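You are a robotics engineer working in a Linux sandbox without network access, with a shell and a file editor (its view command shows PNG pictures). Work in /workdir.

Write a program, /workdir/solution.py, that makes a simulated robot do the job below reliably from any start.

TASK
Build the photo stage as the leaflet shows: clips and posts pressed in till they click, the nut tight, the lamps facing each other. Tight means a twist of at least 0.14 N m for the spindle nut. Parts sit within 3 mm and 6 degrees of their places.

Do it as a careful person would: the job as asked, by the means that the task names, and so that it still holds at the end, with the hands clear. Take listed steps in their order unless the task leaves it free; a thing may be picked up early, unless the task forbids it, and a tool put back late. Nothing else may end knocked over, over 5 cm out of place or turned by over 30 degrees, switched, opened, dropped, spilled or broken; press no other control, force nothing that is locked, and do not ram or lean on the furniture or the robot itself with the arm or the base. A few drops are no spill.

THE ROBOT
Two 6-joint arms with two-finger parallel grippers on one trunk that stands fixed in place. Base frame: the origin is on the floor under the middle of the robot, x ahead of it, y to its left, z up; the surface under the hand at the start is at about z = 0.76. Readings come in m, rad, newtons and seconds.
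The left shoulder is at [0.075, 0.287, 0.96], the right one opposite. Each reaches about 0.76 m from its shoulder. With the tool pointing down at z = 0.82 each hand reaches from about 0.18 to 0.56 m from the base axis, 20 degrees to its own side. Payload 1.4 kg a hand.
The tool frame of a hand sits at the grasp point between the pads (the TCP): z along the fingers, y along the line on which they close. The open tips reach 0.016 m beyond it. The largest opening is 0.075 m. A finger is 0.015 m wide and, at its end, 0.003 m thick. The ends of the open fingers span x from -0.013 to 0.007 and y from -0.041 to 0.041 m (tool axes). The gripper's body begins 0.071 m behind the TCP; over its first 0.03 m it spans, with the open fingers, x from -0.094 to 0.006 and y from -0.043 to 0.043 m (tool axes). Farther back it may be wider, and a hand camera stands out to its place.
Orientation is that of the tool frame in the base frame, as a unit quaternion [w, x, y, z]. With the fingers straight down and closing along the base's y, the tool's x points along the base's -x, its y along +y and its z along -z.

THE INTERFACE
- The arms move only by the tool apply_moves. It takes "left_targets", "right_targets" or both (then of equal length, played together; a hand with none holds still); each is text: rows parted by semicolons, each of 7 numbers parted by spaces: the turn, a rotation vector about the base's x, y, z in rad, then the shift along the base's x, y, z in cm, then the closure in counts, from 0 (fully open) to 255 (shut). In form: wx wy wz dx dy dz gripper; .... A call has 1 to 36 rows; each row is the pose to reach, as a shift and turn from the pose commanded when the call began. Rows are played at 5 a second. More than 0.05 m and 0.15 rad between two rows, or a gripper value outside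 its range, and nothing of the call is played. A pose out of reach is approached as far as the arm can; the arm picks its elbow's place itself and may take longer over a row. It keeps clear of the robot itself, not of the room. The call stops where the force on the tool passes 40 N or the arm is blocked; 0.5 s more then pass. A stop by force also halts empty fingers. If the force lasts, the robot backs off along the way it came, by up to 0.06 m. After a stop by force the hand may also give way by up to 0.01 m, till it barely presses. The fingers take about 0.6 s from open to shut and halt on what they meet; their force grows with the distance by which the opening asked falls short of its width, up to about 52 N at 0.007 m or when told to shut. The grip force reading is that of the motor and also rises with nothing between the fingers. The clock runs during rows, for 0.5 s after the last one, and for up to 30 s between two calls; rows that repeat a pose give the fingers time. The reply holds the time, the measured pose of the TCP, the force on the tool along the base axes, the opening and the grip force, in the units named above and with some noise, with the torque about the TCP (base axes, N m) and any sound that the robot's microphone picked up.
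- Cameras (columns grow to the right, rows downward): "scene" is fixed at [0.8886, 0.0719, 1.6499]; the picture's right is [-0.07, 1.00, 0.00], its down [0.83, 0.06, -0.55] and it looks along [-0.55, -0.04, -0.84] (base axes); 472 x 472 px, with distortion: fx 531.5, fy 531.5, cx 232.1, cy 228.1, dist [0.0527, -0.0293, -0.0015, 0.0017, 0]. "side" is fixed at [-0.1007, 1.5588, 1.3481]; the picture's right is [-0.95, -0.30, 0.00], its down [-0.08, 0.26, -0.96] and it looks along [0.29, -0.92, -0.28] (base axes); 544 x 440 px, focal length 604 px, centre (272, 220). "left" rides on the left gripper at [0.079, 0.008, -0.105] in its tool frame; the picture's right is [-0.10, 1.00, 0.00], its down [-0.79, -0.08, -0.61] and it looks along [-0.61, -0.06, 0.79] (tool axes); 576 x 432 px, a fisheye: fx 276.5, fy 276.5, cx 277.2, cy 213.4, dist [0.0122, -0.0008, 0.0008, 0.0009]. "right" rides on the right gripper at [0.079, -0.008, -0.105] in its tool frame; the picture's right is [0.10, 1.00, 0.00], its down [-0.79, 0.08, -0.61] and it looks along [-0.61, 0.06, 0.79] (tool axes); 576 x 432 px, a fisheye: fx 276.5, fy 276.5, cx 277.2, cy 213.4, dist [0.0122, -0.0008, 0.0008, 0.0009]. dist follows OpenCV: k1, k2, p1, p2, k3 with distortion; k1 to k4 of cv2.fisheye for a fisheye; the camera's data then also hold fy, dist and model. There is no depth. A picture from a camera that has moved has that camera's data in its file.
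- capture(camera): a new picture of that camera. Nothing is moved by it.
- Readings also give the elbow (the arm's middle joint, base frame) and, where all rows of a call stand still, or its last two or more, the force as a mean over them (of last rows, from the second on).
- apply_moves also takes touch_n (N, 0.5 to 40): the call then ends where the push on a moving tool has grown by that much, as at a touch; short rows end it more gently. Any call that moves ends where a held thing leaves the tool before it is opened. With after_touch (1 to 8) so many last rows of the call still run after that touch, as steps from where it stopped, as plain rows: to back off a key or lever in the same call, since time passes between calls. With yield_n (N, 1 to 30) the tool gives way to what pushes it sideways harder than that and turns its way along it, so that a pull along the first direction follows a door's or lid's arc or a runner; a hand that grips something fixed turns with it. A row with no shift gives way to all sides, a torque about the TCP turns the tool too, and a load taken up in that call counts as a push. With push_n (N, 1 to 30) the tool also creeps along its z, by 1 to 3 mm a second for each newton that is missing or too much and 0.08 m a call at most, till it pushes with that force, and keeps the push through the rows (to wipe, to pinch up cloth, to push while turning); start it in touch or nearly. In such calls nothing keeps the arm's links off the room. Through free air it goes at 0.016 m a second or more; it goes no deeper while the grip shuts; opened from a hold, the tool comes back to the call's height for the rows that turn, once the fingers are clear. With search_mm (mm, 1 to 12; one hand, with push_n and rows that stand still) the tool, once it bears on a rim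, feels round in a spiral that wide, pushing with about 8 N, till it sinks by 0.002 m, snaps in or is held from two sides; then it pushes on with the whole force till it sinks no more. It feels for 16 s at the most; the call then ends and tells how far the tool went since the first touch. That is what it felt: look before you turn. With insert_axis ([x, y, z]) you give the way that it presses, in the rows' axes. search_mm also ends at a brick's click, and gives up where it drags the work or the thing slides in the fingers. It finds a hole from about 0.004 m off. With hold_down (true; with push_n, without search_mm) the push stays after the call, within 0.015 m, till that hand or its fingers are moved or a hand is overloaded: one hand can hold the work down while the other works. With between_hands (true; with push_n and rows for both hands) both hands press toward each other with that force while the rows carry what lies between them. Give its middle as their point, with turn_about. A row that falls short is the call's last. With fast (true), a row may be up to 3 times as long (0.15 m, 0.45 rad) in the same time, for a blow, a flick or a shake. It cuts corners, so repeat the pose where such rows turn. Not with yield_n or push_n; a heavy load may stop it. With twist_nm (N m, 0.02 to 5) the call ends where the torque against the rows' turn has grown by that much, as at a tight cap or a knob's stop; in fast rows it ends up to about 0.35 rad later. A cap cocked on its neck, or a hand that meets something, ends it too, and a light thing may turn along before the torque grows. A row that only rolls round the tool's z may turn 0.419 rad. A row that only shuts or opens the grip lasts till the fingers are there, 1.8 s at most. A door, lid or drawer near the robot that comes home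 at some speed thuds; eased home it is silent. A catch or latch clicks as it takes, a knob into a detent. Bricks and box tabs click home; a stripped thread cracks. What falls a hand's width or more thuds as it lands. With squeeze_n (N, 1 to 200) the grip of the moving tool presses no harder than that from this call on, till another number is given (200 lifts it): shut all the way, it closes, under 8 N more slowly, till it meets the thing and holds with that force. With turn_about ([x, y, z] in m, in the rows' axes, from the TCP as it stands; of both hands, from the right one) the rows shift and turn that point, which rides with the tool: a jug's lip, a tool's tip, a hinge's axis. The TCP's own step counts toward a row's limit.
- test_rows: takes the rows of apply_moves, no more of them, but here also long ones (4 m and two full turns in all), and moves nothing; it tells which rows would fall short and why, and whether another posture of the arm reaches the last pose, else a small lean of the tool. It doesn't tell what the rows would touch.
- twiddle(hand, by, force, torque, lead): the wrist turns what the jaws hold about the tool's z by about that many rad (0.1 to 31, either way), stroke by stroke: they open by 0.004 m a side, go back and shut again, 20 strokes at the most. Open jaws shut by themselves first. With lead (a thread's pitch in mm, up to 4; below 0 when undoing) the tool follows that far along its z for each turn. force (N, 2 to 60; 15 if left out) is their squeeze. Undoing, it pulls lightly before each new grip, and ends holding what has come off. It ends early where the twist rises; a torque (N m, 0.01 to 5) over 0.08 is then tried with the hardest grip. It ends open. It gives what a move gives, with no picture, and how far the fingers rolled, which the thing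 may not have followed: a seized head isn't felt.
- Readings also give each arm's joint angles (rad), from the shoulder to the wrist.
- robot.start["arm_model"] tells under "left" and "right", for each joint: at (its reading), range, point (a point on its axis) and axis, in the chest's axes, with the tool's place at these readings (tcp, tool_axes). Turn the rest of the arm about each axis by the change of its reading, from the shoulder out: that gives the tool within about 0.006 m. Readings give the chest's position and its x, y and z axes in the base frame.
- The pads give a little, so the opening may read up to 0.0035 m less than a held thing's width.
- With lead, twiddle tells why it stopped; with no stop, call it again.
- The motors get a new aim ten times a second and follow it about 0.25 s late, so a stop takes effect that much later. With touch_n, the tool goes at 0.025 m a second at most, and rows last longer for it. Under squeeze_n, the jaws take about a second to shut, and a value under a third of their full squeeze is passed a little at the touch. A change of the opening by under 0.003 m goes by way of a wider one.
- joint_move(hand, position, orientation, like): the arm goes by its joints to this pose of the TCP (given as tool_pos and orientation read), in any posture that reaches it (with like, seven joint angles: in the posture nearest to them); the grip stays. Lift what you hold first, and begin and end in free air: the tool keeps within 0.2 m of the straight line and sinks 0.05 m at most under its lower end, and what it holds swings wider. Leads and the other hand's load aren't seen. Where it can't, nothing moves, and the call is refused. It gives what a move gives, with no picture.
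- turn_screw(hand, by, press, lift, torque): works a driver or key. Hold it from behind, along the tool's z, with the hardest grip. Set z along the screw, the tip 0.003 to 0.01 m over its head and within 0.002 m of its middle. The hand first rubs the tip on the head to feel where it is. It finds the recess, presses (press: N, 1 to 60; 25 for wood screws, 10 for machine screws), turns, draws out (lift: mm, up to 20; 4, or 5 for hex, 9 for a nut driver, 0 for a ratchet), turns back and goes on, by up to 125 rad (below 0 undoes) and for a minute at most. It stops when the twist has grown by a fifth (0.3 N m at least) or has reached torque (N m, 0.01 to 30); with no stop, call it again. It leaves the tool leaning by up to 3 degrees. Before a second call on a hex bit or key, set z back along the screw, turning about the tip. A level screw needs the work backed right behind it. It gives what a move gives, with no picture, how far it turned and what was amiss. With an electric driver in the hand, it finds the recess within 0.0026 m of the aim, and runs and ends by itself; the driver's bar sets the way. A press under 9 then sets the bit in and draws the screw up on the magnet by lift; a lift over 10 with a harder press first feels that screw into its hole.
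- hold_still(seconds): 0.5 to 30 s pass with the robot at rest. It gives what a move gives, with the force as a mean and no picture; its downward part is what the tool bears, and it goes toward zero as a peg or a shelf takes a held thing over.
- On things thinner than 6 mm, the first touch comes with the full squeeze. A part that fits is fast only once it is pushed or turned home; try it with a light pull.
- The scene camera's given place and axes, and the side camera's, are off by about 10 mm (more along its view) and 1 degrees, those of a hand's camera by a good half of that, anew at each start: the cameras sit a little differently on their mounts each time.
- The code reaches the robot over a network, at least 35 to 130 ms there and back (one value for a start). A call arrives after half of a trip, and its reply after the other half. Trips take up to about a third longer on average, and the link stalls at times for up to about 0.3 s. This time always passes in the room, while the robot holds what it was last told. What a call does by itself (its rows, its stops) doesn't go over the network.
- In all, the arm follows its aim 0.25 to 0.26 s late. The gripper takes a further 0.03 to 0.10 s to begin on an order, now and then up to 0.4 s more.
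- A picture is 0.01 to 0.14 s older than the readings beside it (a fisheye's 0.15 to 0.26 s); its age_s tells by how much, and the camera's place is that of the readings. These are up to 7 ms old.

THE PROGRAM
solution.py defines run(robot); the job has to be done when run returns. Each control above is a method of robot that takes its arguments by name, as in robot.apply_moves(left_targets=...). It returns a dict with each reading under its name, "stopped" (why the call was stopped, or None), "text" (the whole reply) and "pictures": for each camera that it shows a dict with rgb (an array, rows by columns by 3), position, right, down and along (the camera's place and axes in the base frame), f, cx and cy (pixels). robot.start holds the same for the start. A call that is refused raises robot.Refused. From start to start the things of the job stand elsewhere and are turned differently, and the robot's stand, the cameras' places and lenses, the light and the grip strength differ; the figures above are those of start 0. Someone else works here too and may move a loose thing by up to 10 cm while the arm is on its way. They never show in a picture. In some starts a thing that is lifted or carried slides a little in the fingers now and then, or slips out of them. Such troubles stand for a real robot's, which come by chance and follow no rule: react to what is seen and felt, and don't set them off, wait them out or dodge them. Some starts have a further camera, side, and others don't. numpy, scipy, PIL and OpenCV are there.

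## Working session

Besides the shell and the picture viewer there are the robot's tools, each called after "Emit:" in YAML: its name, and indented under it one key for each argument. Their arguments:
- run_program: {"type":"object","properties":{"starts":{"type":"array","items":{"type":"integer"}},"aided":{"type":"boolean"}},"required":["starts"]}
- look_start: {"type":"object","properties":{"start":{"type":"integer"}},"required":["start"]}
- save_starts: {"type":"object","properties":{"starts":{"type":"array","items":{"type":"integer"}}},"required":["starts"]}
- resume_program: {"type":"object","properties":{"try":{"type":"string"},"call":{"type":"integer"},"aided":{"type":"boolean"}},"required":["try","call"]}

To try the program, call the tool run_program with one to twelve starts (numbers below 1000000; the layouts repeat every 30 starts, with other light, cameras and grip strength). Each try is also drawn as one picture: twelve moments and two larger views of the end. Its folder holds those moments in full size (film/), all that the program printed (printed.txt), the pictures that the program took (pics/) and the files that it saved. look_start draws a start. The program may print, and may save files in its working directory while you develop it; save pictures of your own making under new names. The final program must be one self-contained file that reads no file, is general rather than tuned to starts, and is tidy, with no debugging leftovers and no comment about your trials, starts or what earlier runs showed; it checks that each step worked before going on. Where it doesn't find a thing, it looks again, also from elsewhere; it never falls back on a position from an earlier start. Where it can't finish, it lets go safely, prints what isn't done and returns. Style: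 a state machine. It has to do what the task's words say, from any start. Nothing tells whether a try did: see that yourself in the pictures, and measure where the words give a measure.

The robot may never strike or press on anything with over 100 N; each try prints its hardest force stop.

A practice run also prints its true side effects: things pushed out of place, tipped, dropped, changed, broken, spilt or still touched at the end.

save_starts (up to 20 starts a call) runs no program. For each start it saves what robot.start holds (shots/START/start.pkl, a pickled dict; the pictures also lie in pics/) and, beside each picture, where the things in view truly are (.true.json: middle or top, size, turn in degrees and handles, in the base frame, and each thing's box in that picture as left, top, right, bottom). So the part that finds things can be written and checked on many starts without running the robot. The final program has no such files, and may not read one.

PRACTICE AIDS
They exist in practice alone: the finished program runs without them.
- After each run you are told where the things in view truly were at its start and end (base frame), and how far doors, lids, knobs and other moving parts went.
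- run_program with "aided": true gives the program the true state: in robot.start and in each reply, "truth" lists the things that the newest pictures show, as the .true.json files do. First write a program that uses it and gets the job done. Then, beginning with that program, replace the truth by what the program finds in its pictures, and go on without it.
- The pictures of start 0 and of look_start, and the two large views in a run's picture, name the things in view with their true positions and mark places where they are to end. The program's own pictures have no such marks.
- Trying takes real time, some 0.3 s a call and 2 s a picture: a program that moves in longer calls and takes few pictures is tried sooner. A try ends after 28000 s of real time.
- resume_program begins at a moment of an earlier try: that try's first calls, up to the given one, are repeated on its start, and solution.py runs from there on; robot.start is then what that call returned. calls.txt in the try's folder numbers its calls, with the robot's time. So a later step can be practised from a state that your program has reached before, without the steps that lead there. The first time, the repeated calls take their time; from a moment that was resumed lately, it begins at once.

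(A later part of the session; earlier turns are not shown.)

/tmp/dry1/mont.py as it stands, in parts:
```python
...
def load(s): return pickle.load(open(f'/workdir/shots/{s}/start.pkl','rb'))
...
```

```bash
cd /workdir && for s in 4 5 8 9 13; do echo "-- $s"; cat runs/011_start$s/printed.txt | tail -3; tail -2 runs/011_start$s/trace.txt | cut -c1-200; done; dmesg 2>/dev/null | tail -5; grep "==" runs/011_start1/trace.txt | cut -c1-100
```

```text
-- 4
76 183   found platter 0.73 [0.3807 0.2111 0.7748] z [ 0. -0.  1.] x [ 0.9999 -0.0107 -0.    ]
76 183   found plinth 1.31 [0.2569 0.0825 0.7797] z [-0.1619 -0.0059  0.9868] x [ 0.9836 -0.0817  0.1609]
-- 5
76 181   found plinth 1.27 [ 0.3084 -0.1237  0.7823] z [ 0. -0.  1.] x [ 0.9999  0.013  -0.    ]
76 181   found ring 0.77 [0.4339 0.209  0.7706] z [ 0. -0.  1.] x [ 0.9996  0.0286 -0.    ]
-- 8
81 192   found platter 0.83 [0.2972 0.4037 0.7737] z [ 0.002  -0.0032  1.    ] x [ 0.9996  0.0269 -0.0019]
81 192   found plinth 1.30 [0.3618 0.0177 0.7824] z [-0. -0.  1.] x [0.9999 0.0114 0.    ]
-- 9
76 182   found blue 1.32 [ 0.4206 -0.0434  0.7907] z [ 0.0008 -0.0438  0.999 ] x [-0.0083  0.999   0.0438]
76 182   found platter 0.80 [0.2407 0.3825 0.7738] z [ 0.005  -0.0013  1.    ] x [ 1.     -0.0087 -0.005 ]
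-- 13
74 186   found plinth 1.28 [ 0.2543 -0.0726  0.7824] z [0. 0. 1.] x [ 1.      0.0063 -0.    ]
74 186   found ring 0.77 [0.4199 0.218  0.7708] z [ 0. -0.  1.] x [ 0.9997 -0.0249 -0.    ]
0 0 == starting None wall 0 cpu 1
8 11 == calibrating None wall 53 cpu 2
55 128 == surveying None wall 405 cpu 18
75 261 == choosing None wall 1472 cpu 153
75 261 == planning bearing ring wall 1472 cpu 153
75 261 == taking bearing ring wall 1474 cpu 154
85 322 == planning bearing ring wall 1574 cpu 155
85 322 == seating bearing ring wall 1574 cpu 155
118 415 == verifying bearing ring wall 1798 cpu 159
120 417 == finishing bearing ring wall 1811 cpu 159
120 417 == choosing bearing ring wall 1812 cpu 159
120 417 == planning platter wall 1812 cpu 159
120 417 == taking platter wall 1812 cpu 160
131 452 == planning platter wall 1877 cpu 161
131 452 == seating platter wall 1877 cpu 161
164 548 == verifying platter wall 2098 cpu 165
166 549 == finishing platter wall 2110 cpu 166
166 549 == choosing platter wall 2110 cpu 166
166 549 == planning spindle nut wall 2110 cpu 166
166 549 == taking spindle nut wall 2112 cpu 168
177 592 == planning spindle nut wall 2178 cpu 169
177 592 == seating spindle nut wall 2178 cpu 169
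206 678 == tightening spindle nut wall 2388 cpu 173
421 1246 == finishing spindle nut wall 3974 cpu 182
421 1246 == choosing spindle nut wall 3975 cpu 182
421 1246 == planning plinth wall 3975 cpu 182
421 1246 == taking plinth wall 3976 cpu 183
430 1274 == planning plinth wall 4025 cpu 184
430 1274 == seating plinth wall 4025 cpu 184
456 1344 == verifying plinth wall 4186 cpu 189
458 1346 == finishing plinth wall 4199 cpu 190
458 1346 == choosing plinth wall 4199 cpu 190
458 1346 == planning left clip wall 4203 cpu 193
458 1346 == taking left clip wall 4208 cpu 197
466 1380 == planning left clip wall 4262 cpu 198
466 1380 == setting_down left clip wall 4271 cpu 200
475 1414 == planning left clip wall 4345 cpu 201
475 1414 == taking left clip wall 4347 cpu 203
485 1452 == planning left clip wall 4416 cpu 204
485 1452 == seating left clip wall 4416 cpu 204
509 1520 == finishing left clip wall 4571 cpu 208
509 1520 == choosing left clip wall 4571 cpu 208
509 1520 == planning right clip wall 4571 cpu 208
509 1520 == taking right clip wall 4572 cpu 209
518 1547 == planning right clip wall 4614 cpu 210
518 1547 == seating right clip wall 4614 cpu 210
562 1663 == finishing right clip wall 4892 cpu 216
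562 1663 == choosing right clip wall 4892 cpu 216
562 1663 == planning left post wall 4910 cpu 231
562 1663 == taking left post wall 4914 cpu 234
571 1719 == planning left post wall 4995 cpu 235
571 1719 == seating left post wall 4995 cpu 235
611 1821 == finishing left post wall 5208 cpu 238
611 1821 == choosing left post wall 5208 cpu 238
611 1821 == planning right post wall 5208 cpu 238
611 1821 == taking right post wall 5214 cpu 243
619 1852 == planning right post wall 5257 cpu 244
619 1852 == seating right post wall 5257 cpu 244
639 1900 == finishing right post wall 5358 cpu 247
639 1900 == choosing right post wall 5358 cpu 248
639 1900 == planning left lamp wall 5362 cpu 251
639 1900 == taking left lamp wall 5363 cpu 251
648 1939 == planning left lamp wall 5416 cpu 253
648 1939 == seating left lamp wall 5416 cpu 253
675 2018 == verifying left lamp wall 5575 cpu 259
677 2019 == finishing left lamp wall 5586 cpu 260
677 2019 == choosing left lamp wall 5586 cpu 260
677 2019 == planning right lamp wall 5586 cpu 260
677 2019 == taking right lamp wall 5587 cpu 261
688 2064 == planning right lamp wall 5643 cpu 263
688 2064 == seating right lamp wall 5643 cpu 263
717 2138 == verifying right lamp wall 5785 cpu 268
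719 2139 == finishing right lamp wall 5796 cpu 268
719 2139 == choosing right lamp wall 5796 cpu 269
719 2139 == planning orange filter wall 5796 cpu 269
719 2139 == taking orange filter wall 5797 cpu 269
731 2180 == planning orange filter wall 5850 cpu 270
731 2180 == seating orange filter wall 5850 cpu 270
762 2264 == verifying orange filter wall 6035 cpu 275
764 2265 == finishing orange filter wall 6047 cpu 276
764 2265 == choosing orange filter wall 6047 cpu 276
764 2265 == planning blue filter wall 6047 cpu 276
764 2265 == taking blue filter wall 6047 cpu 276
776 2307 == planning blue filter wall 6103 cpu 277
776 2307 == seating blue filter wall 6103 cpu 277
807 2388 == verifying blue filter wall 6268 cpu 281
809 2390 == finishing blue filter wall 6280 cpu 282
809 2390 == choosing blue filter wall 6280 cpu 282
809 2390 == planning backdrop wall 6280 cpu 282
809 2390 == taking backdrop wall 6281 cpu 282
819 2420 == giving_up backdrop wall 6327 cpu 283
825 2434 == leaving backdrop wall 6355 cpu 283
```

```bash
cd /workdir && cat > tm.py <<'EOF'
import pickle,sys,numpy as np
L=pickle.load(open(f'/workdir/runs/{sys.argv[1]}/log.pkl','rb')); t=0
for e in L:
    if e['name']=='note': continue
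    t1=e['reply'].get('time',t)
    if int(sys.argv[2])<=e['n']<=int(sys.argv[3]):
        if e['name']=='apply_moves':
            h=[k for k in e['kw'] if 'targets' in k][0]; R=np.array([r.split() for r in e['kw'][h].split(';')],float)
            d=np.diff(np.vstack([np.zeros(6),R[:,:6]]),axis=0)
            print(e['n'],h[:5],len(R),'rows dt %.2f extra %.2f'%(t1-t,t1-t-.2*len(R)-.5),'grip',int(R[-1,6]),'w %.1f'%(1000*e['reply'][h[:-8]+'_width']),'maxstep %.3f %.2f'%(np.linalg.norm(d[:,:3],axis=1).max(),np.linalg.norm(d[:,3:],axis=1).max()),{k:v for k,v in e['kw'].items() if k!=h})
        else: print(e['n'],e['name'],'%.2f'%(t1-t))
    t=t1
EOF
python tm.py 011_start1 75 125; python tm.py 011_start1 206 240
```

```text
75 capture 0.00
76 left_ 29 rows dt 37.50 extra 31.20 grip 0 w 74.9 maxstep 0.113 2.54 {}
77 left_ 1 rows dt 2.60 extra 1.90 grip 0 w 74.9 maxstep 0.000 0.00 {}
78 capture 0.00
79 left_ 2 rows dt 4.10 extra 3.20 grip 31 w 66.1 maxstep 0.000 0.00 {}
80 left_ 8 rows dt 3.10 extra 1.00 grip 31 w 66.1 maxstep 0.029 1.29 {}
81 left_ 3 rows dt 2.00 extra 0.90 grip 31 w 66.1 maxstep 0.064 3.36 {}
82 left_ 4 rows dt 2.30 extra 1.00 grip 31 w 66.1 maxstep 0.070 3.80 {}
83 left_ 6 rows dt 3.20 extra 1.50 grip 255 w 50.7 maxstep 0.000 0.00 {'squeeze_n': 40}
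84 left_ 1 rows dt 2.60 extra 1.90 grip 255 w 50.7 maxstep 0.000 0.00 {}
85 left_ 9 rows dt 3.30 extra 1.00 grip 255 w 50.7 maxstep 0.032 2.42 {}
86 left_ 36 rows dt 8.80 extra 1.10 grip 255 w 50.7 maxstep 0.127 2.06 {}
87 left_ 9 rows dt 3.20 extra 0.90 grip 255 w 50.7 maxstep 0.072 3.47 {}
88 left_ 2 rows dt 2.60 extra 1.70 grip 255 w 50.7 maxstep 0.022 0.77 {}
89 left_ 1 rows dt 1.60 extra 0.90 grip 255 w 50.7 maxstep 0.000 0.00 {}
90 capture 0.00
91 left_ 3 rows dt 4.20 extra 3.10 grip 255 w 50.7 maxstep 0.055 1.18 {}
92 right 32 rows dt 9.80 extra 2.90 grip 0 w 74.9 maxstep 0.101 3.73 {}
93 left_ 2 rows dt 3.00 extra 2.10 grip 255 w 50.7 maxstep 0.026 0.47 {}
94 left_ 7 rows dt 3.00 extra 1.10 grip 255 w 50.7 maxstep 0.079 0.91 {}
95 left_ 1 rows dt 1.60 extra 0.90 grip 255 w 50.7 maxstep 0.006 0.11 {}
96 left_ 7 rows dt 2.80 extra 0.90 grip 255 w 50.7 maxstep 0.054 0.92 {}
97 left_ 1 rows dt 1.60 extra 0.90 grip 255 w 50.7 maxstep 0.006 0.01 {}
98 left_ 7 rows dt 3.00 extra 1.10 grip 255 w 50.7 maxstep 0.066 0.86 {}
99 left_ 1 rows dt 1.70 extra 1.00 grip 255 w 50.7 maxstep 0.005 0.04 {}
100 left_ 1 rows dt 1.70 extra 1.00 grip 255 w 50.7 maxstep 0.000 0.00 {}
101 capture 0.00
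102 right 1 rows dt 3.60 extra 2.90 grip 0 w 74.9 maxstep 0.000 0.00 {}
103 capture 0.00
104 left_ 2 rows dt 4.00 extra 3.10 grip 255 w 50.7 maxstep 0.001 0.04 {}
105 left_ 7 rows dt 2.90 extra 1.00 grip 255 w 50.7 maxstep 0.053 0.88 {}
106 left_ 1 rows dt 1.60 extra 0.90 grip 255 w 50.7 maxstep 0.006 0.03 {}
107 left_ 7 rows dt 3.00 extra 1.10 grip 255 w 50.7 maxstep 0.045 0.77 {}
108 left_ 1 rows dt 1.60 extra 0.90 grip 255 w 50.7 maxstep 0.001 0.01 {}
109 left_ 7 rows dt 2.90 extra 1.00 grip 255 w 50.7 maxstep 0.056 0.78 {}
110 left_ 1 rows dt 1.60 extra 0.90 grip 255 w 50.7 maxstep 0.007 0.06 {}
111 left_ 10 rows dt 4.40 extra 1.90 grip 255 w 50.7 maxstep 0.032 1.42 {}
112 left_ 12 rows dt 4.00 extra 1.10 grip 255 w 50.7 maxstep 0.030 0.74 {}
113 left_ 6 rows dt 2.60 extra 0.90 grip 255 w 50.7 maxstep 0.001 0.52 {}
114 left_ 6 rows dt 2.70 extra 1.00 grip 255 w 50.7 maxstep 0.001 0.35 {}
115 left_ 6 rows dt 2.60 extra 0.90 grip 255 w 50.7 maxstep 0.001 0.04 {}
116 left_ 2 rows dt 1.90 extra 1.00 grip 255 w 50.7 maxstep 0.019 1.38 {}
117 left_ 2 rows dt 2.10 extra 1.20 grip 31 w 65.8 maxstep 0.000 0.00 {}
118 left_ 8 rows dt 3.10 extra 1.00 grip 31 w 65.8 maxstep 0.033 2.29 {}
119 left_ 1 rows dt 2.40 extra 1.70 grip 31 w 65.8 maxstep 0.000 0.00 {}
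120 capture 0.00
121 left_ 36 rows dt 11.90 extra 4.20 grip 0 w 74.8 maxstep 0.129 1.83 {}
122 left_ 1 rows dt 1.80 extra 1.10 grip 0 w 74.8 maxstep 0.000 0.00 {}
123 left_ 1 rows dt 1.50 extra 0.80 grip 0 w 74.8 maxstep 0.000 0.00 {}
124 capture 0.00
125 left_ 2 rows dt 4.10 extra 3.20 grip 85 w 49.5 maxstep 0.000 0.00 {}
206 left_ 8 rows dt 3.00 extra 0.90 grip 119 w 40.4 maxstep 0.041 2.06 {}
207 left_ 36 rows dt 10.60 extra 2.90 grip 99 w 46.2 maxstep 0.123 1.03 {}
208 left_ 13 rows dt 4.00 extra 0.90 grip 99 w 46.2 maxstep 0.123 0.59 {}
209 left_ 1 rows dt 1.60 extra 0.90 grip 99 w 46.2 maxstep 0.000 0.00 {}
210 capture 0.00
211 left_ 6 rows dt 4.70 extra 3.00 grip 99 w 46.2 maxstep 0.064 3.16 {}
212 left_ 3 rows dt 2.00 extra 0.90 grip 99 w 46.2 maxstep 0.077 2.93 {}
213 left_ 6 rows dt 3.50 extra 1.80 grip 255 w 25.0 maxstep 0.000 0.00 {'squeeze_n': 30}
214 left_ 1 rows dt 2.70 extra 2.00 grip 255 w 25.0 maxstep 0.000 0.00 {}
215 left_ 8 rows dt 3.10 extra 1.00 grip 255 w 25.0 maxstep 0.114 1.11 {}
216 left_ 7 rows dt 2.80 extra 0.90 grip 255 w 25.0 maxstep 0.100 0.02 {}
217 left_ 7 rows dt 2.90 extra 1.00 grip 255 w 25.0 maxstep 0.100 0.02 {}
218 left_ 7 rows dt 2.80 extra 0.90 grip 255 w 25.0 maxstep 0.122 2.20 {}
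219 left_ 7 rows dt 3.00 extra 1.10 grip 255 w 25.0 maxstep 0.100 0.03 {}
220 left_ 7 rows dt 2.80 extra 0.90 grip 255 w 25.1 maxstep 0.100 0.05 {}
221 left_ 5 rows dt 2.40 extra 0.90 grip 255 w 25.1 maxstep 0.100 1.33 {}
222 left_ 2 rows dt 1.90 extra 1.00 grip 255 w 25.1 maxstep 0.028 0.58 {}
223 left_ 2 rows dt 2.00 extra 1.10 grip 99 w 46.0 maxstep 0.000 0.00 {}
224 left_ 36 rows dt 8.70 extra 1.00 grip 99 w 46.0 maxstep 6.183 3.27 {}
225 left_ 5 rows dt 2.50 extra 1.00 grip 99 w 46.0 maxstep 0.109 0.68 {}
226 left_ 4 rows dt 2.80 extra 1.50 grip 99 w 46.0 maxstep 0.065 3.05 {}
227 left_ 6 rows dt 3.50 extra 1.80 grip 255 w 25.0 maxstep 0.000 0.00 {'squeeze_n': 30}
228 left_ 1 rows dt 1.70 extra 1.00 grip 255 w 25.0 maxstep 0.000 0.00 {}
229 left_ 7 rows dt 3.00 extra 1.10 grip 255 w 25.0 maxstep 0.126 1.50 {}
230 left_ 7 rows dt 2.90 extra 1.00 grip 255 w 25.0 maxstep 0.114 0.65 {}
231 left_ 7 rows dt 2.90 extra 1.00 grip 255 w 25.0 maxstep 0.110 1.06 {}
232 left_ 7 rows dt 2.80 extra 0.90 grip 255 w 24.9 maxstep 0.122 2.22 {}
233 left_ 7 rows dt 2.90 extra 1.00 grip 255 w 24.9 maxstep 0.100 0.03 {}
234 left_ 7 rows dt 2.80 extra 0.90 grip 255 w 24.6 maxstep 0.100 0.03 {}
235 left_ 5 rows dt 2.40 extra 0.90 grip 255 w 24.6 maxstep 0.105 1.60 {}
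236 left_ 2 rows dt 1.80 extra 0.90 grip 255 w 24.6 maxstep 0.027 0.62 {}
237 left_ 2 rows dt 2.00 extra 1.10 grip 99 w 45.5 maxstep 0.000 0.00 {}
238 left_ 36 rows dt 8.80 extra 1.10 grip 99 w 45.5 maxstep 6.183 2.86 {}
239 left_ 5 rows dt 3.30 extra 1.80 grip 99 w 45.5 maxstep 0.109 0.68 {}
240 left_ 4 rows dt 2.30 extra 1.00 grip 99 w 45.5 maxstep 0.067 3.05 {}
```

View /workdir/runs/011_start25/film.png

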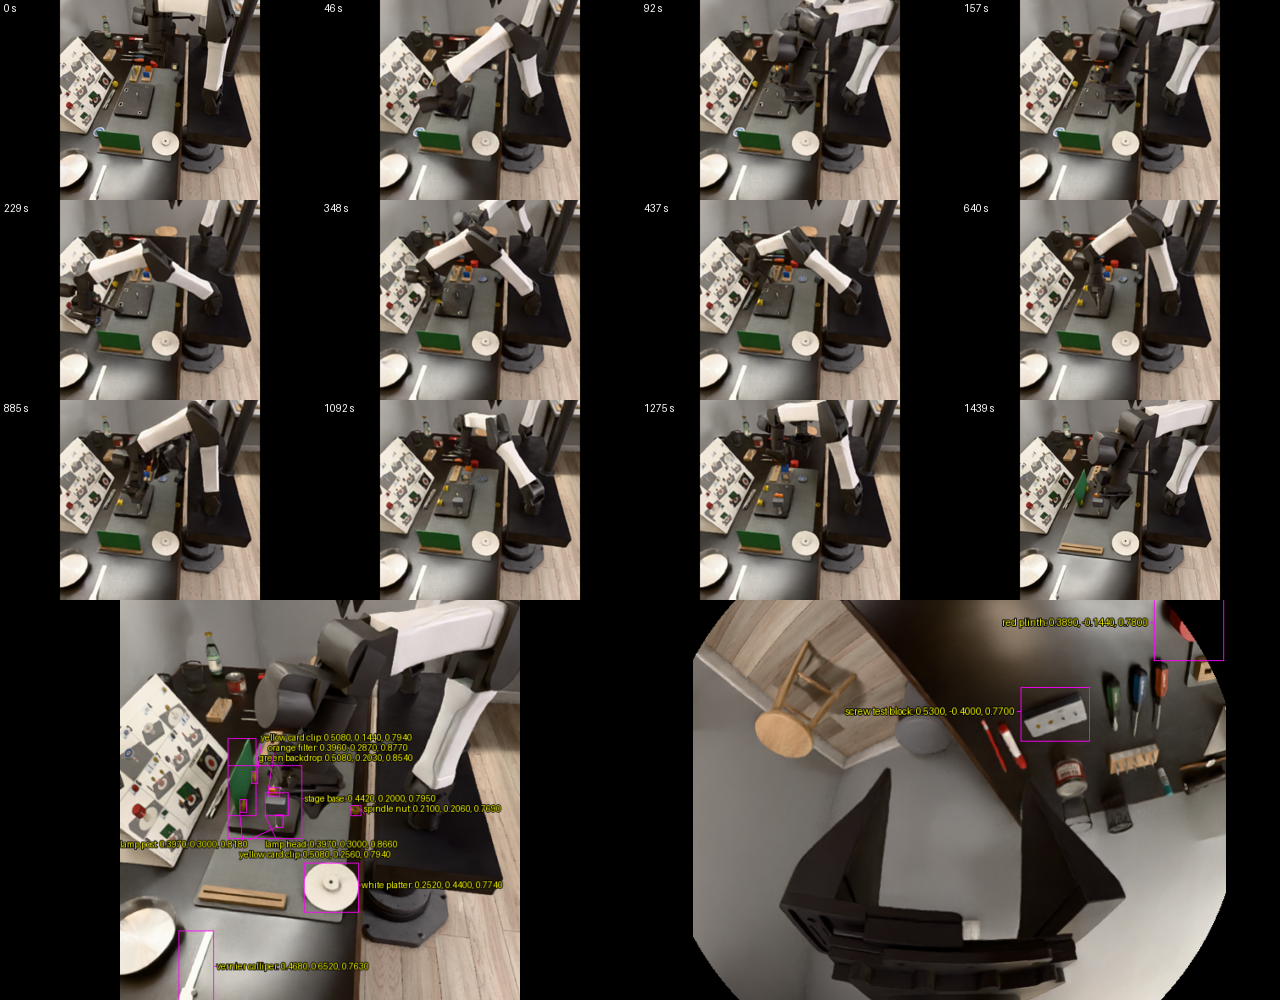

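```bash
cd /workdir && for s in 1 17 18 22 24 25; do echo "-- $s"; grep -n "STOP\|REFUSED" runs/011_start$s/trace.txt | cut -c1-260 | head -14; done
```

```text
-- 1
-- 17
194:173 578 STOP None ['right hand out of reach, approached as far as the arm can']
-- 18
296:251 750 STOP None ['right hand out of reach, approached as far as the arm can']
297:254 755 STOP None ['right hand out of reach, approached as far as the arm can']
298:257 762 STOP None ['right hand out of reach, approached as far as the arm can']
299:260 766 STOP None ['right hand out of reach, approached as far as the arm can']
300:263 772 STOP None ['right hand out of reach, approached as far as the arm can']
301:266 777 STOP None ['right hand out of reach, approached as far as the arm can']
310:270 786 STOP None ['right hand out of reach, approached as far as the arm can']
311:273 791 STOP None ['right hand out of reach, approached as far as the arm can']
312:276 796 STOP None ['right hand out of reach, approached as far as the arm can']
313:279 800 STOP None ['right hand out of reach, approached as far as the arm can']
314:282 806 STOP None ['right hand out of reach, approached as far as the arm can']
315:285 811 STOP None ['right hand out of reach, approached as far as the arm can']
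323:288 816 STOP None ['right hand out of reach, approached as far as the arm can']
324:291 821 STOP None ['right hand out of reach, approached as far as the arm can']
-- 22
-- 24
537:383 1353 STOP stopped in row 9 (right hand): the held thing left the tool; the commanded pose is now the measured one []
-- 25
183:116 352 STOP None ['right hand out of reach, approached as far as the arm can']
184:119 357 STOP None ['right hand out of reach, approached as far as the arm can']
257:186 575 STOP None ['right hand out of reach, approached as far as the arm can']
258:189 581 STOP None ['right hand out of reach, approached as far as the arm can']
```

```bash
cd /workdir && tail -32 runs/011_start25/trace.txt | cut -c1-220; echo; awk '/== surveying/{c=1} c' runs/011_start25/trace.txt | grep -v "match base\|park" | head -60 | cut -c1-250
```

```text
460 1377     look right pic 65
460 1377       match backdrop  q 0.95 n 245 s 1.28 [ 1.1 -0.1 -0. ] [ 2.1  4.6 -1.3]
460 1377       match backdrop loose q 0.95 n 244 s 1.28 [ 1.  -0.1  0. ] [ 2.2  4.9 -1.4]
460 1377       match base  q 0.67 n 70 s 0.43 [-0.2  0.1  0.1] [-0.6 -1.2 -0.9]
460 1377       match base loose q 0.66 n 50 s 0.41 [-0.6  0.  -0.1] [-1.2  2.3 -1.5]
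460 1377       match clip  q 0.84 n 63 s 1.03 [ 0.  -0.1 -0.3] [0.1 0.1 0.4]
460 1377       match clip  q 0.90 n 85 s 1.00 [ 0.2 -0.1  0.2] [ 0.1 -0.1  0.2]
460 1377   [456] sight (backdrop,(left,right)) -> None | off deg [ 1.  -1.9  0.1] mm [ 4.3  3.5 31.5]
469 1400   [460] aim_at (backdrop,(0,0),0.0004) -> 0.0004748 | off deg [ 0.2 -2.1 -0.1] mm [ 5.2 -0.2 33.2]
470 1404   [469] dip (left,0.02103,[0.0451 0.0004 0.097 ]) -> True | off deg [0.5 0.3 0. ] mm [-0.7  1.3 14.4] strain [0. 0. 0. 0. 0. 0.]
471 1408     [470] push (left,[0.0451 0.0004 0.097 ],2,0.003,1.5,12) -> True | off deg [ 1.2  0.4 -0.1] mm [-0.8  4.1  7. ] strain [0. 0. 0. 0. 0. 0.]
471 1408   [470] enter (backdrop) -> True | off deg [ 1.2  0.4 -0.1] mm [-0.8  4.1  7. ]
472 1410     [471] push (left,[0.0451 0.0004 0.097 ],2,0.008958,0,6) -> True | off deg [1.1 0.3 0. ] mm [-0.6  4.3  0.7] strain [ 0.    0.    0.85 -0.01  0.    0.  ]
473 1413     [472] push (left,[0.0451 0.0004 0.097 ],2,0.002739,0,6) -> True | off deg [ 1.   0.3 -0.1] mm [-0.4  3.3  0.5] strain [ 0.    0.    0.95 -0.02  0.    0.  ]
473 1413   [471] slide_home (backdrop) -> True | off deg [ 1.   0.3 -0.1] mm [-0.4  3.3  0.5]
473 1413 [449] insert (backdrop) -> None | off deg [ 1.   0.3 -0.1] mm [-0.4  3.3  0.5]
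476 1420 == verifying backdrop wall 3910 cpu 281
478 1422   look left pic 66
478 1422     match base  q 0.98 n 246 s 0.74 [-0.1  0.1 -0. ] [-0.2  0.2 -0.2]
478 1422     match base loose q 0.98 n 248 s 0.74 [-0.1  0.1 -0. ] [-0.2  0.2 -0.1]
478 1422     match clip  q 0.00 n 0 s 0.00 [0. 0. 0.] [0. 0. 0.]
478 1422     match clip  q 0.89 n 26 s 1.37 [-0.  -0.3 -0.5] [ 0.  -0.1  0.2]
478 1422     match backdrop  q 0.76 n 143 s 0.98 [-0.1 -0.1 -0.1] [-0.   0.  -2.2]
478 1422     match backdrop loose q 0.75 n 142 s 0.97 [-1.6 -0.1  0. ] [-0.1  0.  -3. ]
478 1422 [476] examine (backdrop,map) -> True 
478 1422 [478] fault (backdrop) -> None 
478 1422 [478] fault (backdrop) -> None 
478 1422 == finishing backdrop wall 3922 cpu 282
478 1422 == choosing backdrop wall 3922 cpu 282
478 1422 == leaving None wall 3922 cpu 282
479 1431 [478] park (left) -> None 
480 1438 [479] park (right) -> None 

58 125 == surveying None wall 368 cpu 15
58 125 [58] find_board ((view#13,view#17,view#20,view#24,view#28,view#32)) -> None 
61 146   look right pic 17
64 151   look right pic 18
68 165   look left pic 19
71 170   look left pic 20
74 176   look left pic 21
77 181   look left pic 22
77 181   [77] find_board ((view#13,view#17,view#20,view#24,view#28,view#32)) -> None 
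77 181   found backdrop 1.19 [0.4334 0.492  0.8268] z [ 0.0069 -0.0323  0.9995] x [ 1.     -0.0028 -0.007 ]
77 181   found post 0.63 [0.4885 0.0282 0.8103] z [ 0.0134 -0.0014  0.9999] x [ 0.9999 -0.0028 -0.0134]
77 181   found post 0.61 [ 0.4889 -0.0078  0.8103] z [-0.0019 -0.0017  1.    ] x [ 1.     -0.0024  0.0019]
77 181   found orange 1.15 [ 0.4119 -0.0618  0.7907] z [-0.0079 -0.0124  0.9999] x [0.0054 0.9999 0.0124]
77 181   found blue 1.24 [0.4119 0.003  0.7905] z [ 0.0036 -0.0428  0.9991] x [0.01   0.999  0.0428]
77 181   found platter 0.81 [0.2479 0.4415 0.7749] z [ 0.0072 -0.0022  1.    ] x [ 1.      0.0017 -0.0072]
77 181   found plinth 1.25 [ 0.3833 -0.1445  0.7773] z [ 0.0211 -0.1131  0.9934] x [ 0.9998  0.0086 -0.0203]
77 181   found ring 0.73 [0.5617 0.4245 0.766 ] z [0.1438 0.0145 0.9895] x [ 0.9896 -0.0002 -0.1438]
77 181   found clip 1.15 [ 0.4886 -0.0457  0.7876] z [-0.0022 -0.0156  0.9999] x [0.0039 0.9999 0.0156]
77 181   found clip 1.00 [0.5846 0.0945 0.777 ] z [-0. -0.  1.] x [ 0.953  -0.3029  0.    ]
77 181   found nut 1.21 [0.206  0.2068 0.7695] z [-0.1685 -0.0172  0.9856] x [0.9851 0.0316 0.169 ]
77 181   found lamp 0.60 [ 0.2416 -0.1259  0.7811] z [ 0.0784 -0.0569  0.9953] x [0.216  0.9756 0.0387]
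77 181   found lamp 0.53 [ 0.2102 -0.0004  0.7824] z [-0.1991 -0.0083  0.9799] x [-0.8528  0.4942 -0.1691]
77 181 [58] find_all ((view#13,view#17,view#20,view#24,view#28,view#32)) -> None 
77 181 == choosing None wall 1396 cpu 162
77 181 == planning bearing ring wall 1396 cpu 162
77 181 [77] plan ([0.4252 0.1997 0.788 ],bearing ring,None) -> Plan(Opt(left 0.05 w52 z[ 0.3046 -0.0132 -0.9524] at [0.5609 0.4244 0.7611]), seat, Opt(left 0.22 w52 z[ 0.4228 -0.1157 -0.8988] at [0.4252 0.1997 0.788 ])) 
77 181 == taking bearing ring wall 1398 cpu 162
80 188   look left pic 23
80 188     match ring  q 0.94 n 257 s 0.79 [ 0.8 -0.1  0.3] [-0.8  0.2 -0.9]
80 188     match ring loose q 0.94 n 257 s 0.79 [ 1.2 -0.1  2. ] [-0.8  0.2 -0.9]
82 196   [81] reach (left,[0.5578 0.4246 0.7846]) -> 0.0007439 | off deg [-0.1  8.1  0. ] mm [134.9 224.8 -27.5] strain [0. 0. 0. 0. 0. 0.]
83 199   [82] touch_down (left,[0.5578 0.4246 0.7786]) -> None | off deg [-0.1  8.1  0. ] mm [134.9 224.8 -27.5] strain [ 0.    0.    0.   -0.06  0.    0.  ]
85 204   [83] close_on (ring,left,Grasp) -> True width 51.4 of 52.0
85 204 [77] grip (ring,Opt(left 0.05 w52 z[ 0.3046 -0.0132 -0.9524] at [0.5609 0.4244 0.7611])) -> True 
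86 208 == planning bearing ring wall 1451 cpu 163
86 208 [86] plan ([0.4259 0.1997 0.788 ],bearing ring,Grasp) RAISED Trouble('no way to bring the bearing ring to its place')
86 208 TROUBLE no way to bring the bearing ring to its place
86 208 == retreating bearing ring wall 1469 cpu 167
87 229 == planning bearing ring wall 1501 cpu 168
87 229 [87] plan ([0.4259 0.1997 0.788 ],bearing ring,Grasp) RAISED Trouble('no way to bring the bearing ring to its place')
87 229 TROUBLE no way to bring the bearing ring to its place
87 229 == retreating bearing ring wall 1504 cpu 170
88 235 == planning bearing ring wall 1513 cpu 170
88 235 [88] plan ([0.4259 0.1997 0.788 ],bearing ring,Grasp) RAISED Trouble('no way to bring the bearing ring to its place')
88 235 TROUBLE no way to bring the bearing ring to its place
88 235 == retreating bearing ring wall 1517 cpu 173
88 235 == planning bearing ring wall 1517 cpu 173
88 235 [88] plan ([0.4259 0.1997 0.788 ],bearing ring,Grasp) RAISED Trouble('no way to bring the bearing ring to its place')
88 235 TROUBLE no way to bring the bearing ring to its place
88 235 == retreating bearing ring wall 1520 cpu 176
88 235 == planning bearing ring wall 1520 cpu 176
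88 235 [88] plan ([0.4259 0.1997 0.788 ],bearing ring,Grasp) RAISED Trouble('no way to bring the bearing ring to its place')
88 235 TROUBLE no way to bring the bearing ring to its place
88 235 == retreating bearing ring wall 1523 cpu 178
88 235 == planning bearing ring wall 1523 cpu 178
88 235 [88] plan ([0.4259 0.1997 0.788 ],bearing ring,Grasp) RAISED Trouble('no way to bring the bearing ring to its place')
88 235 TROUBLE no way to bring the bearing ring to its place
88 235 == retreating bearing ring wall 1528 cpu 182
88 235 == planning bearing ring wall 1528 cpu 182
88 235 [88] plan ([0.4259 0.1997 0.788 ],bearing ring,Grasp) RAISED Trouble('no way to bring the bearing ring to its place')
```

```bash
cd /workdir && sed -n 278,312p runs/011_start18/trace.txt | cut -c1-250; cat > lq.py <<'EOF'
import pickle,sys,numpy as np
np.set_printoptions(precision=3,suppress=True,linewidth=200)
L=pickle.load(open(f'/workdir/runs/{sys.argv[1]}/log.pkl','rb'))
for e in L:
    if int(sys.argv[2])<=e['n']<=int(sys.argv[3]):
        if e.get('kind')=='send': print(e['n'],e['hand'],e['rows'],'q0',e['q0'],'q',e['q'],'aim',e['aim'],'f',e['f'])
        elif e['name'] in('apply_moves','joint_move'): print(e['n'],e['name'],{k:v for k,v in e['reply'].items() if 'reach' in k or k in('stopped','heard')},e['reply']['left_tool_pos'],e['reply']['right_tool_pos'])
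EOF
python lq.py 011_start18 249 256; python lq.py 011_start25 115 120;  python lq.py 011_start17 172 176; grep -n TROUBLE runs/011_start17/trace.txt
```

```text
235 713   [233] watch (right,spindle nut) -> True 
238 719   [235] aim_at (spindle nut,(0,0),0.001) -> 0.0009528 | off deg [-0.9 -1.4 -0. ] mm [ 3.9 -0.9 23.9]
240 721     look left pic 41
240 721       match nut  q 0.91 n 77 s 1.25 [-0.8  0.  -0. ] [ 0.2  1.  -1.9]
240 721       match nut loose q 0.91 n 77 s 1.24 [-0.8  0.  -0. ] [ 0.3  1.1 -2.1]
240 721       match base  q 0.93 n 391 s 0.67 [-0.1  0.1 -0.1] [-0.2 -0.5  0.2]
240 721       match base loose q 0.93 n 391 s 0.67 [-0.1  0.  -0.1] [-0.2 -0.5  0.2]
240 721       match platter  q 0.94 n 270 s 0.82 [-0.2 -0.  -0. ] [ 0.1  0.6 -0.7]
242 724     look right pic 42
242 724       match nut  q 0.71 n 17 s 1.09 [-0.9 -0.3 -0. ] [-0.5 -0.7  2.4]
242 724       match nut loose q 0.71 n 16 s 1.09 [-5.9  1.  -0.1] [-0.5 -1.2  1.1]
242 724       match base  q 0.80 n 283 s 0.59 [0.1 0.4 0.2] [ 0.2  0.7 -0.8]
242 724       match base loose q 0.79 n 281 s 0.60 [0.1 0.4 0.3] [ 0.3  0.7 -0.9]
242 724       match platter  q 0.88 n 256 s 0.66 [-0.  0. -0.] [1.1 0.2 0. ]
242 724   [238] sight (spindle nut,(left,right)) -> None | off deg [-1.4 -1.4 -0. ] mm [ 4.2 -0.  22.9]
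247 739   [242] aim_at (spindle nut,(0,0),0.0004) -> 0.0004498 | off deg [-1.1 -1.6 -0. ] mm [ 3.1 -1.4 22.9]
248 742   [247] dip (left,0.01832,[-0.0008 -0.0003  0.0192]) -> True | off deg [ 0.1 -0.1 -0. ] mm [0.9 2.  5.2] strain [0. 0. 0. 0. 0. 0.]
249 745     [248] push (left,[-0.0008 -0.0003  0.0192],3,0.002,1.2,9) -> True | off deg [ 0.1 -0.2 -0. ] mm [1.5 1.7 5.3] strain [0.   0.7  0.81 0.   0.   0.  ]
251 750 STOP None ['right hand out of reach, approached as far as the arm can']
254 755 STOP None ['right hand out of reach, approached as far as the arm can']
257 762 STOP None ['right hand out of reach, approached as far as the arm can']
260 766 STOP None ['right hand out of reach, approached as far as the arm can']
263 772 STOP None ['right hand out of reach, approached as far as the arm can']
266 777 STOP None ['right hand out of reach, approached as far as the arm can']
268 780     [250] park (right) RAISED Trouble('the right hand was stopped on its way')
268 780   [248] start_thread (spindle nut) RAISED Trouble('the right hand was stopped on its way')
268 780 [227] insert (spindle nut) RAISED Trouble('the right hand was stopped on its way')
268 780 TROUBLE the right hand was stopped on its way
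268 780 == retreating spindle nut wall 2599 cpu 171
269 783 == planning spindle nut wall 2607 cpu 171
269 783 [269] plan ([0.4817 0.0595 0.815 ],spindle nut,Grasp) -> Plan(Opt(left 0.00 w26 z[ 0.0142  0.0585 -0.9982] at [0.4833 0.0613 0.8647]), seat, Opt(left 0.00 w26 z[ 0.0399  0.0434 -0.9983] at [0.4817 0.0595 0.815 ])) 
269 783 == seating spindle nut wall 2607 cpu 171
270 786 STOP None ['right hand out of reach, approached as far as the arm can']
273 791 STOP None ['right hand out of reach, approached as far as the arm can']
276 796 STOP None ['right hand out of reach, approached as far as the arm can']
249 apply_moves {'stopped': None} [0.481, 0.0477, 0.8388] [0.3733, 0.1032, 0.8619]
249 left 9 q0 [-0.466  0.901  1.079  1.154  0.042  1.836] q [-0.468  0.902  1.079  1.15   0.043  1.834] aim [-0.466  0.948  1.111  1.122  0.052  1.836] f [1.6, -0.7, 9.1]
250 apply_moves {'stopped': None} [0.481, 0.0486, 0.8406] [0.3733, 0.1033, 0.8619]
250 left 2 q0 [-0.468  0.902  1.079  1.15   0.043  1.834] q [-0.466  0.899  1.079  1.154  0.043  1.836] aim [-0.463  0.897  1.078  1.16   0.053  1.845] f [-1.8, -0.1, 0.3]
251 apply_moves {'stopped': None, 'right hand out of reach, approached as far as the arm can': 'row 5 (row 5: the arm would meet the other arm; short by 0.006 m and 0.052 rad)'} [0.481, 0.0486, 0.8407] [0.3322, 0.107, 0.8592]
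252 joint_move {'stopped': None} [0.481, 0.0486, 0.8407] [0.3328, 0.1059, 0.8586]
253 joint_move {'stopped': None} [0.481, 0.0479, 0.8408] [0.3318, 0.1066, 0.8581]
253 right 52 q0 [ 1.125  0.628  1.782 -0.065 -0.815 -0.422] q [ 1.175  0.584  1.768  0.117 -0.651 -0.195] aim [ 1.174  0.582  1.769  0.113 -0.651 -0.199] f [-0.6, 1.0, 0.4]
254 apply_moves {'stopped': None, 'right hand out of reach, approached as far as the arm can': 'row 2 (row 2: the arm would meet the other arm; short by 0.009 m and 0.0 rad)'} [0.481, 0.0479, 0.8408] [0.3316, 0.1048, 0.8585]
255 joint_move {'stopped': None} [0.481, 0.0479, 0.8408] [0.332, 0.1055, 0.8588]
256 joint_move {'stopped': None} [0.4807, 0.0475, 0.8408] [0.332, 0.1054, 0.8587]
256 right 6 q0 [ 1.175  0.584  1.768  0.117 -0.651 -0.195] q [ 1.174  0.583  1.763  0.129 -0.651 -0.195] aim [ 1.173  0.581  1.767  0.127 -0.649 -0.195] f [0.1, 0.5, 0.1]
115 apply_moves {'stopped': None} [0.5105, 0.2607, 0.8347] [0.4825, 0.0967, 0.9765]
116 apply_moves {'stopped': None, 'right hand out of reach, approached as far as the arm can': 'row 9 (row 9: the arm would meet the other arm; short by 0.006 m and 0.0 rad)'} [0.5103, 0.2605, 0.8342] [0.3801, 0.2402, 0.9465]
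117 joint_move {'stopped': None} [0.5103, 0.2605, 0.8342] [0.3809, 0.2398, 0.9471]
118 joint_move {'stopped': None} [0.5102, 0.2608, 0.8347] [0.381, 0.2397, 0.9471]
118 right 46 q0 [-0.679 -0.147  1.696  1.166  0.014  0.019] q [ 1.161  0.796  1.203  0.12  -0.576 -0.305] aim [ 1.163  0.796  1.203  0.12  -0.576 -0.307] f [-0.4, 0.5, -0.3]
119 apply_moves {'stopped': None, 'right hand out of reach, approached as far as the arm can': 'row 1 (row 1: the arm would meet the other arm; short by 0.014 m and 0.017 rad)'} [0.5102, 0.2608, 0.8347] [0.3809, 0.2391, 0.9477]
120 joint_move {'stopped': None} [0.5102, 0.2608, 0.8347] [0.3812, 0.239, 0.9474]
172 apply_moves {'stopped': None} [0.4796, 0.0876, 0.8605] [0.3119, -0.0255, 1.0191]
173 apply_moves {'stopped': None, 'right hand out of reach, approached as far as the arm can': 'row 3 (row 3: the arm would meet the other arm; short by 0.023 m and 0.035 rad)'} [0.4795, 0.0877, 0.8602] [0.3201, 0.006, 0.9999]
174 joint_move {'stopped': None} [0.4794, 0.0878, 0.86] [0.3209, 0.0067, 0.9991]
175 joint_move {'stopped': None} [0.4794, 0.0881, 0.8605] [0.3209, 0.0067, 0.9992]
175 right 48 q0 [-0.663 -0.14   1.676  1.185 -0.005  0.021] q [ 1.092  0.093  1.831  0.557 -0.619 -0.176] aim [ 1.093  0.093  1.825  0.569 -0.618 -0.176] f [-0.3, -0.4, 0.0]
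176 apply_moves {'stopped': None} [0.4797, 0.0884, 0.8601] [0.3319, 0.1498, 0.8905]
176 right 11 q0 [ 1.092  0.093  1.831  0.557 -0.619 -0.176] q [ 1.194  0.527  1.908 -0.309 -0.605 -0.204] aim [ 1.201  0.552  1.925 -0.339 -0.587 -0.215] f [0.8, -0.7, 1.4]
84:77 190 TROUBLE the left hand was stopped on its way
404:507 1519 TROUBLE the clip is not where it was
```

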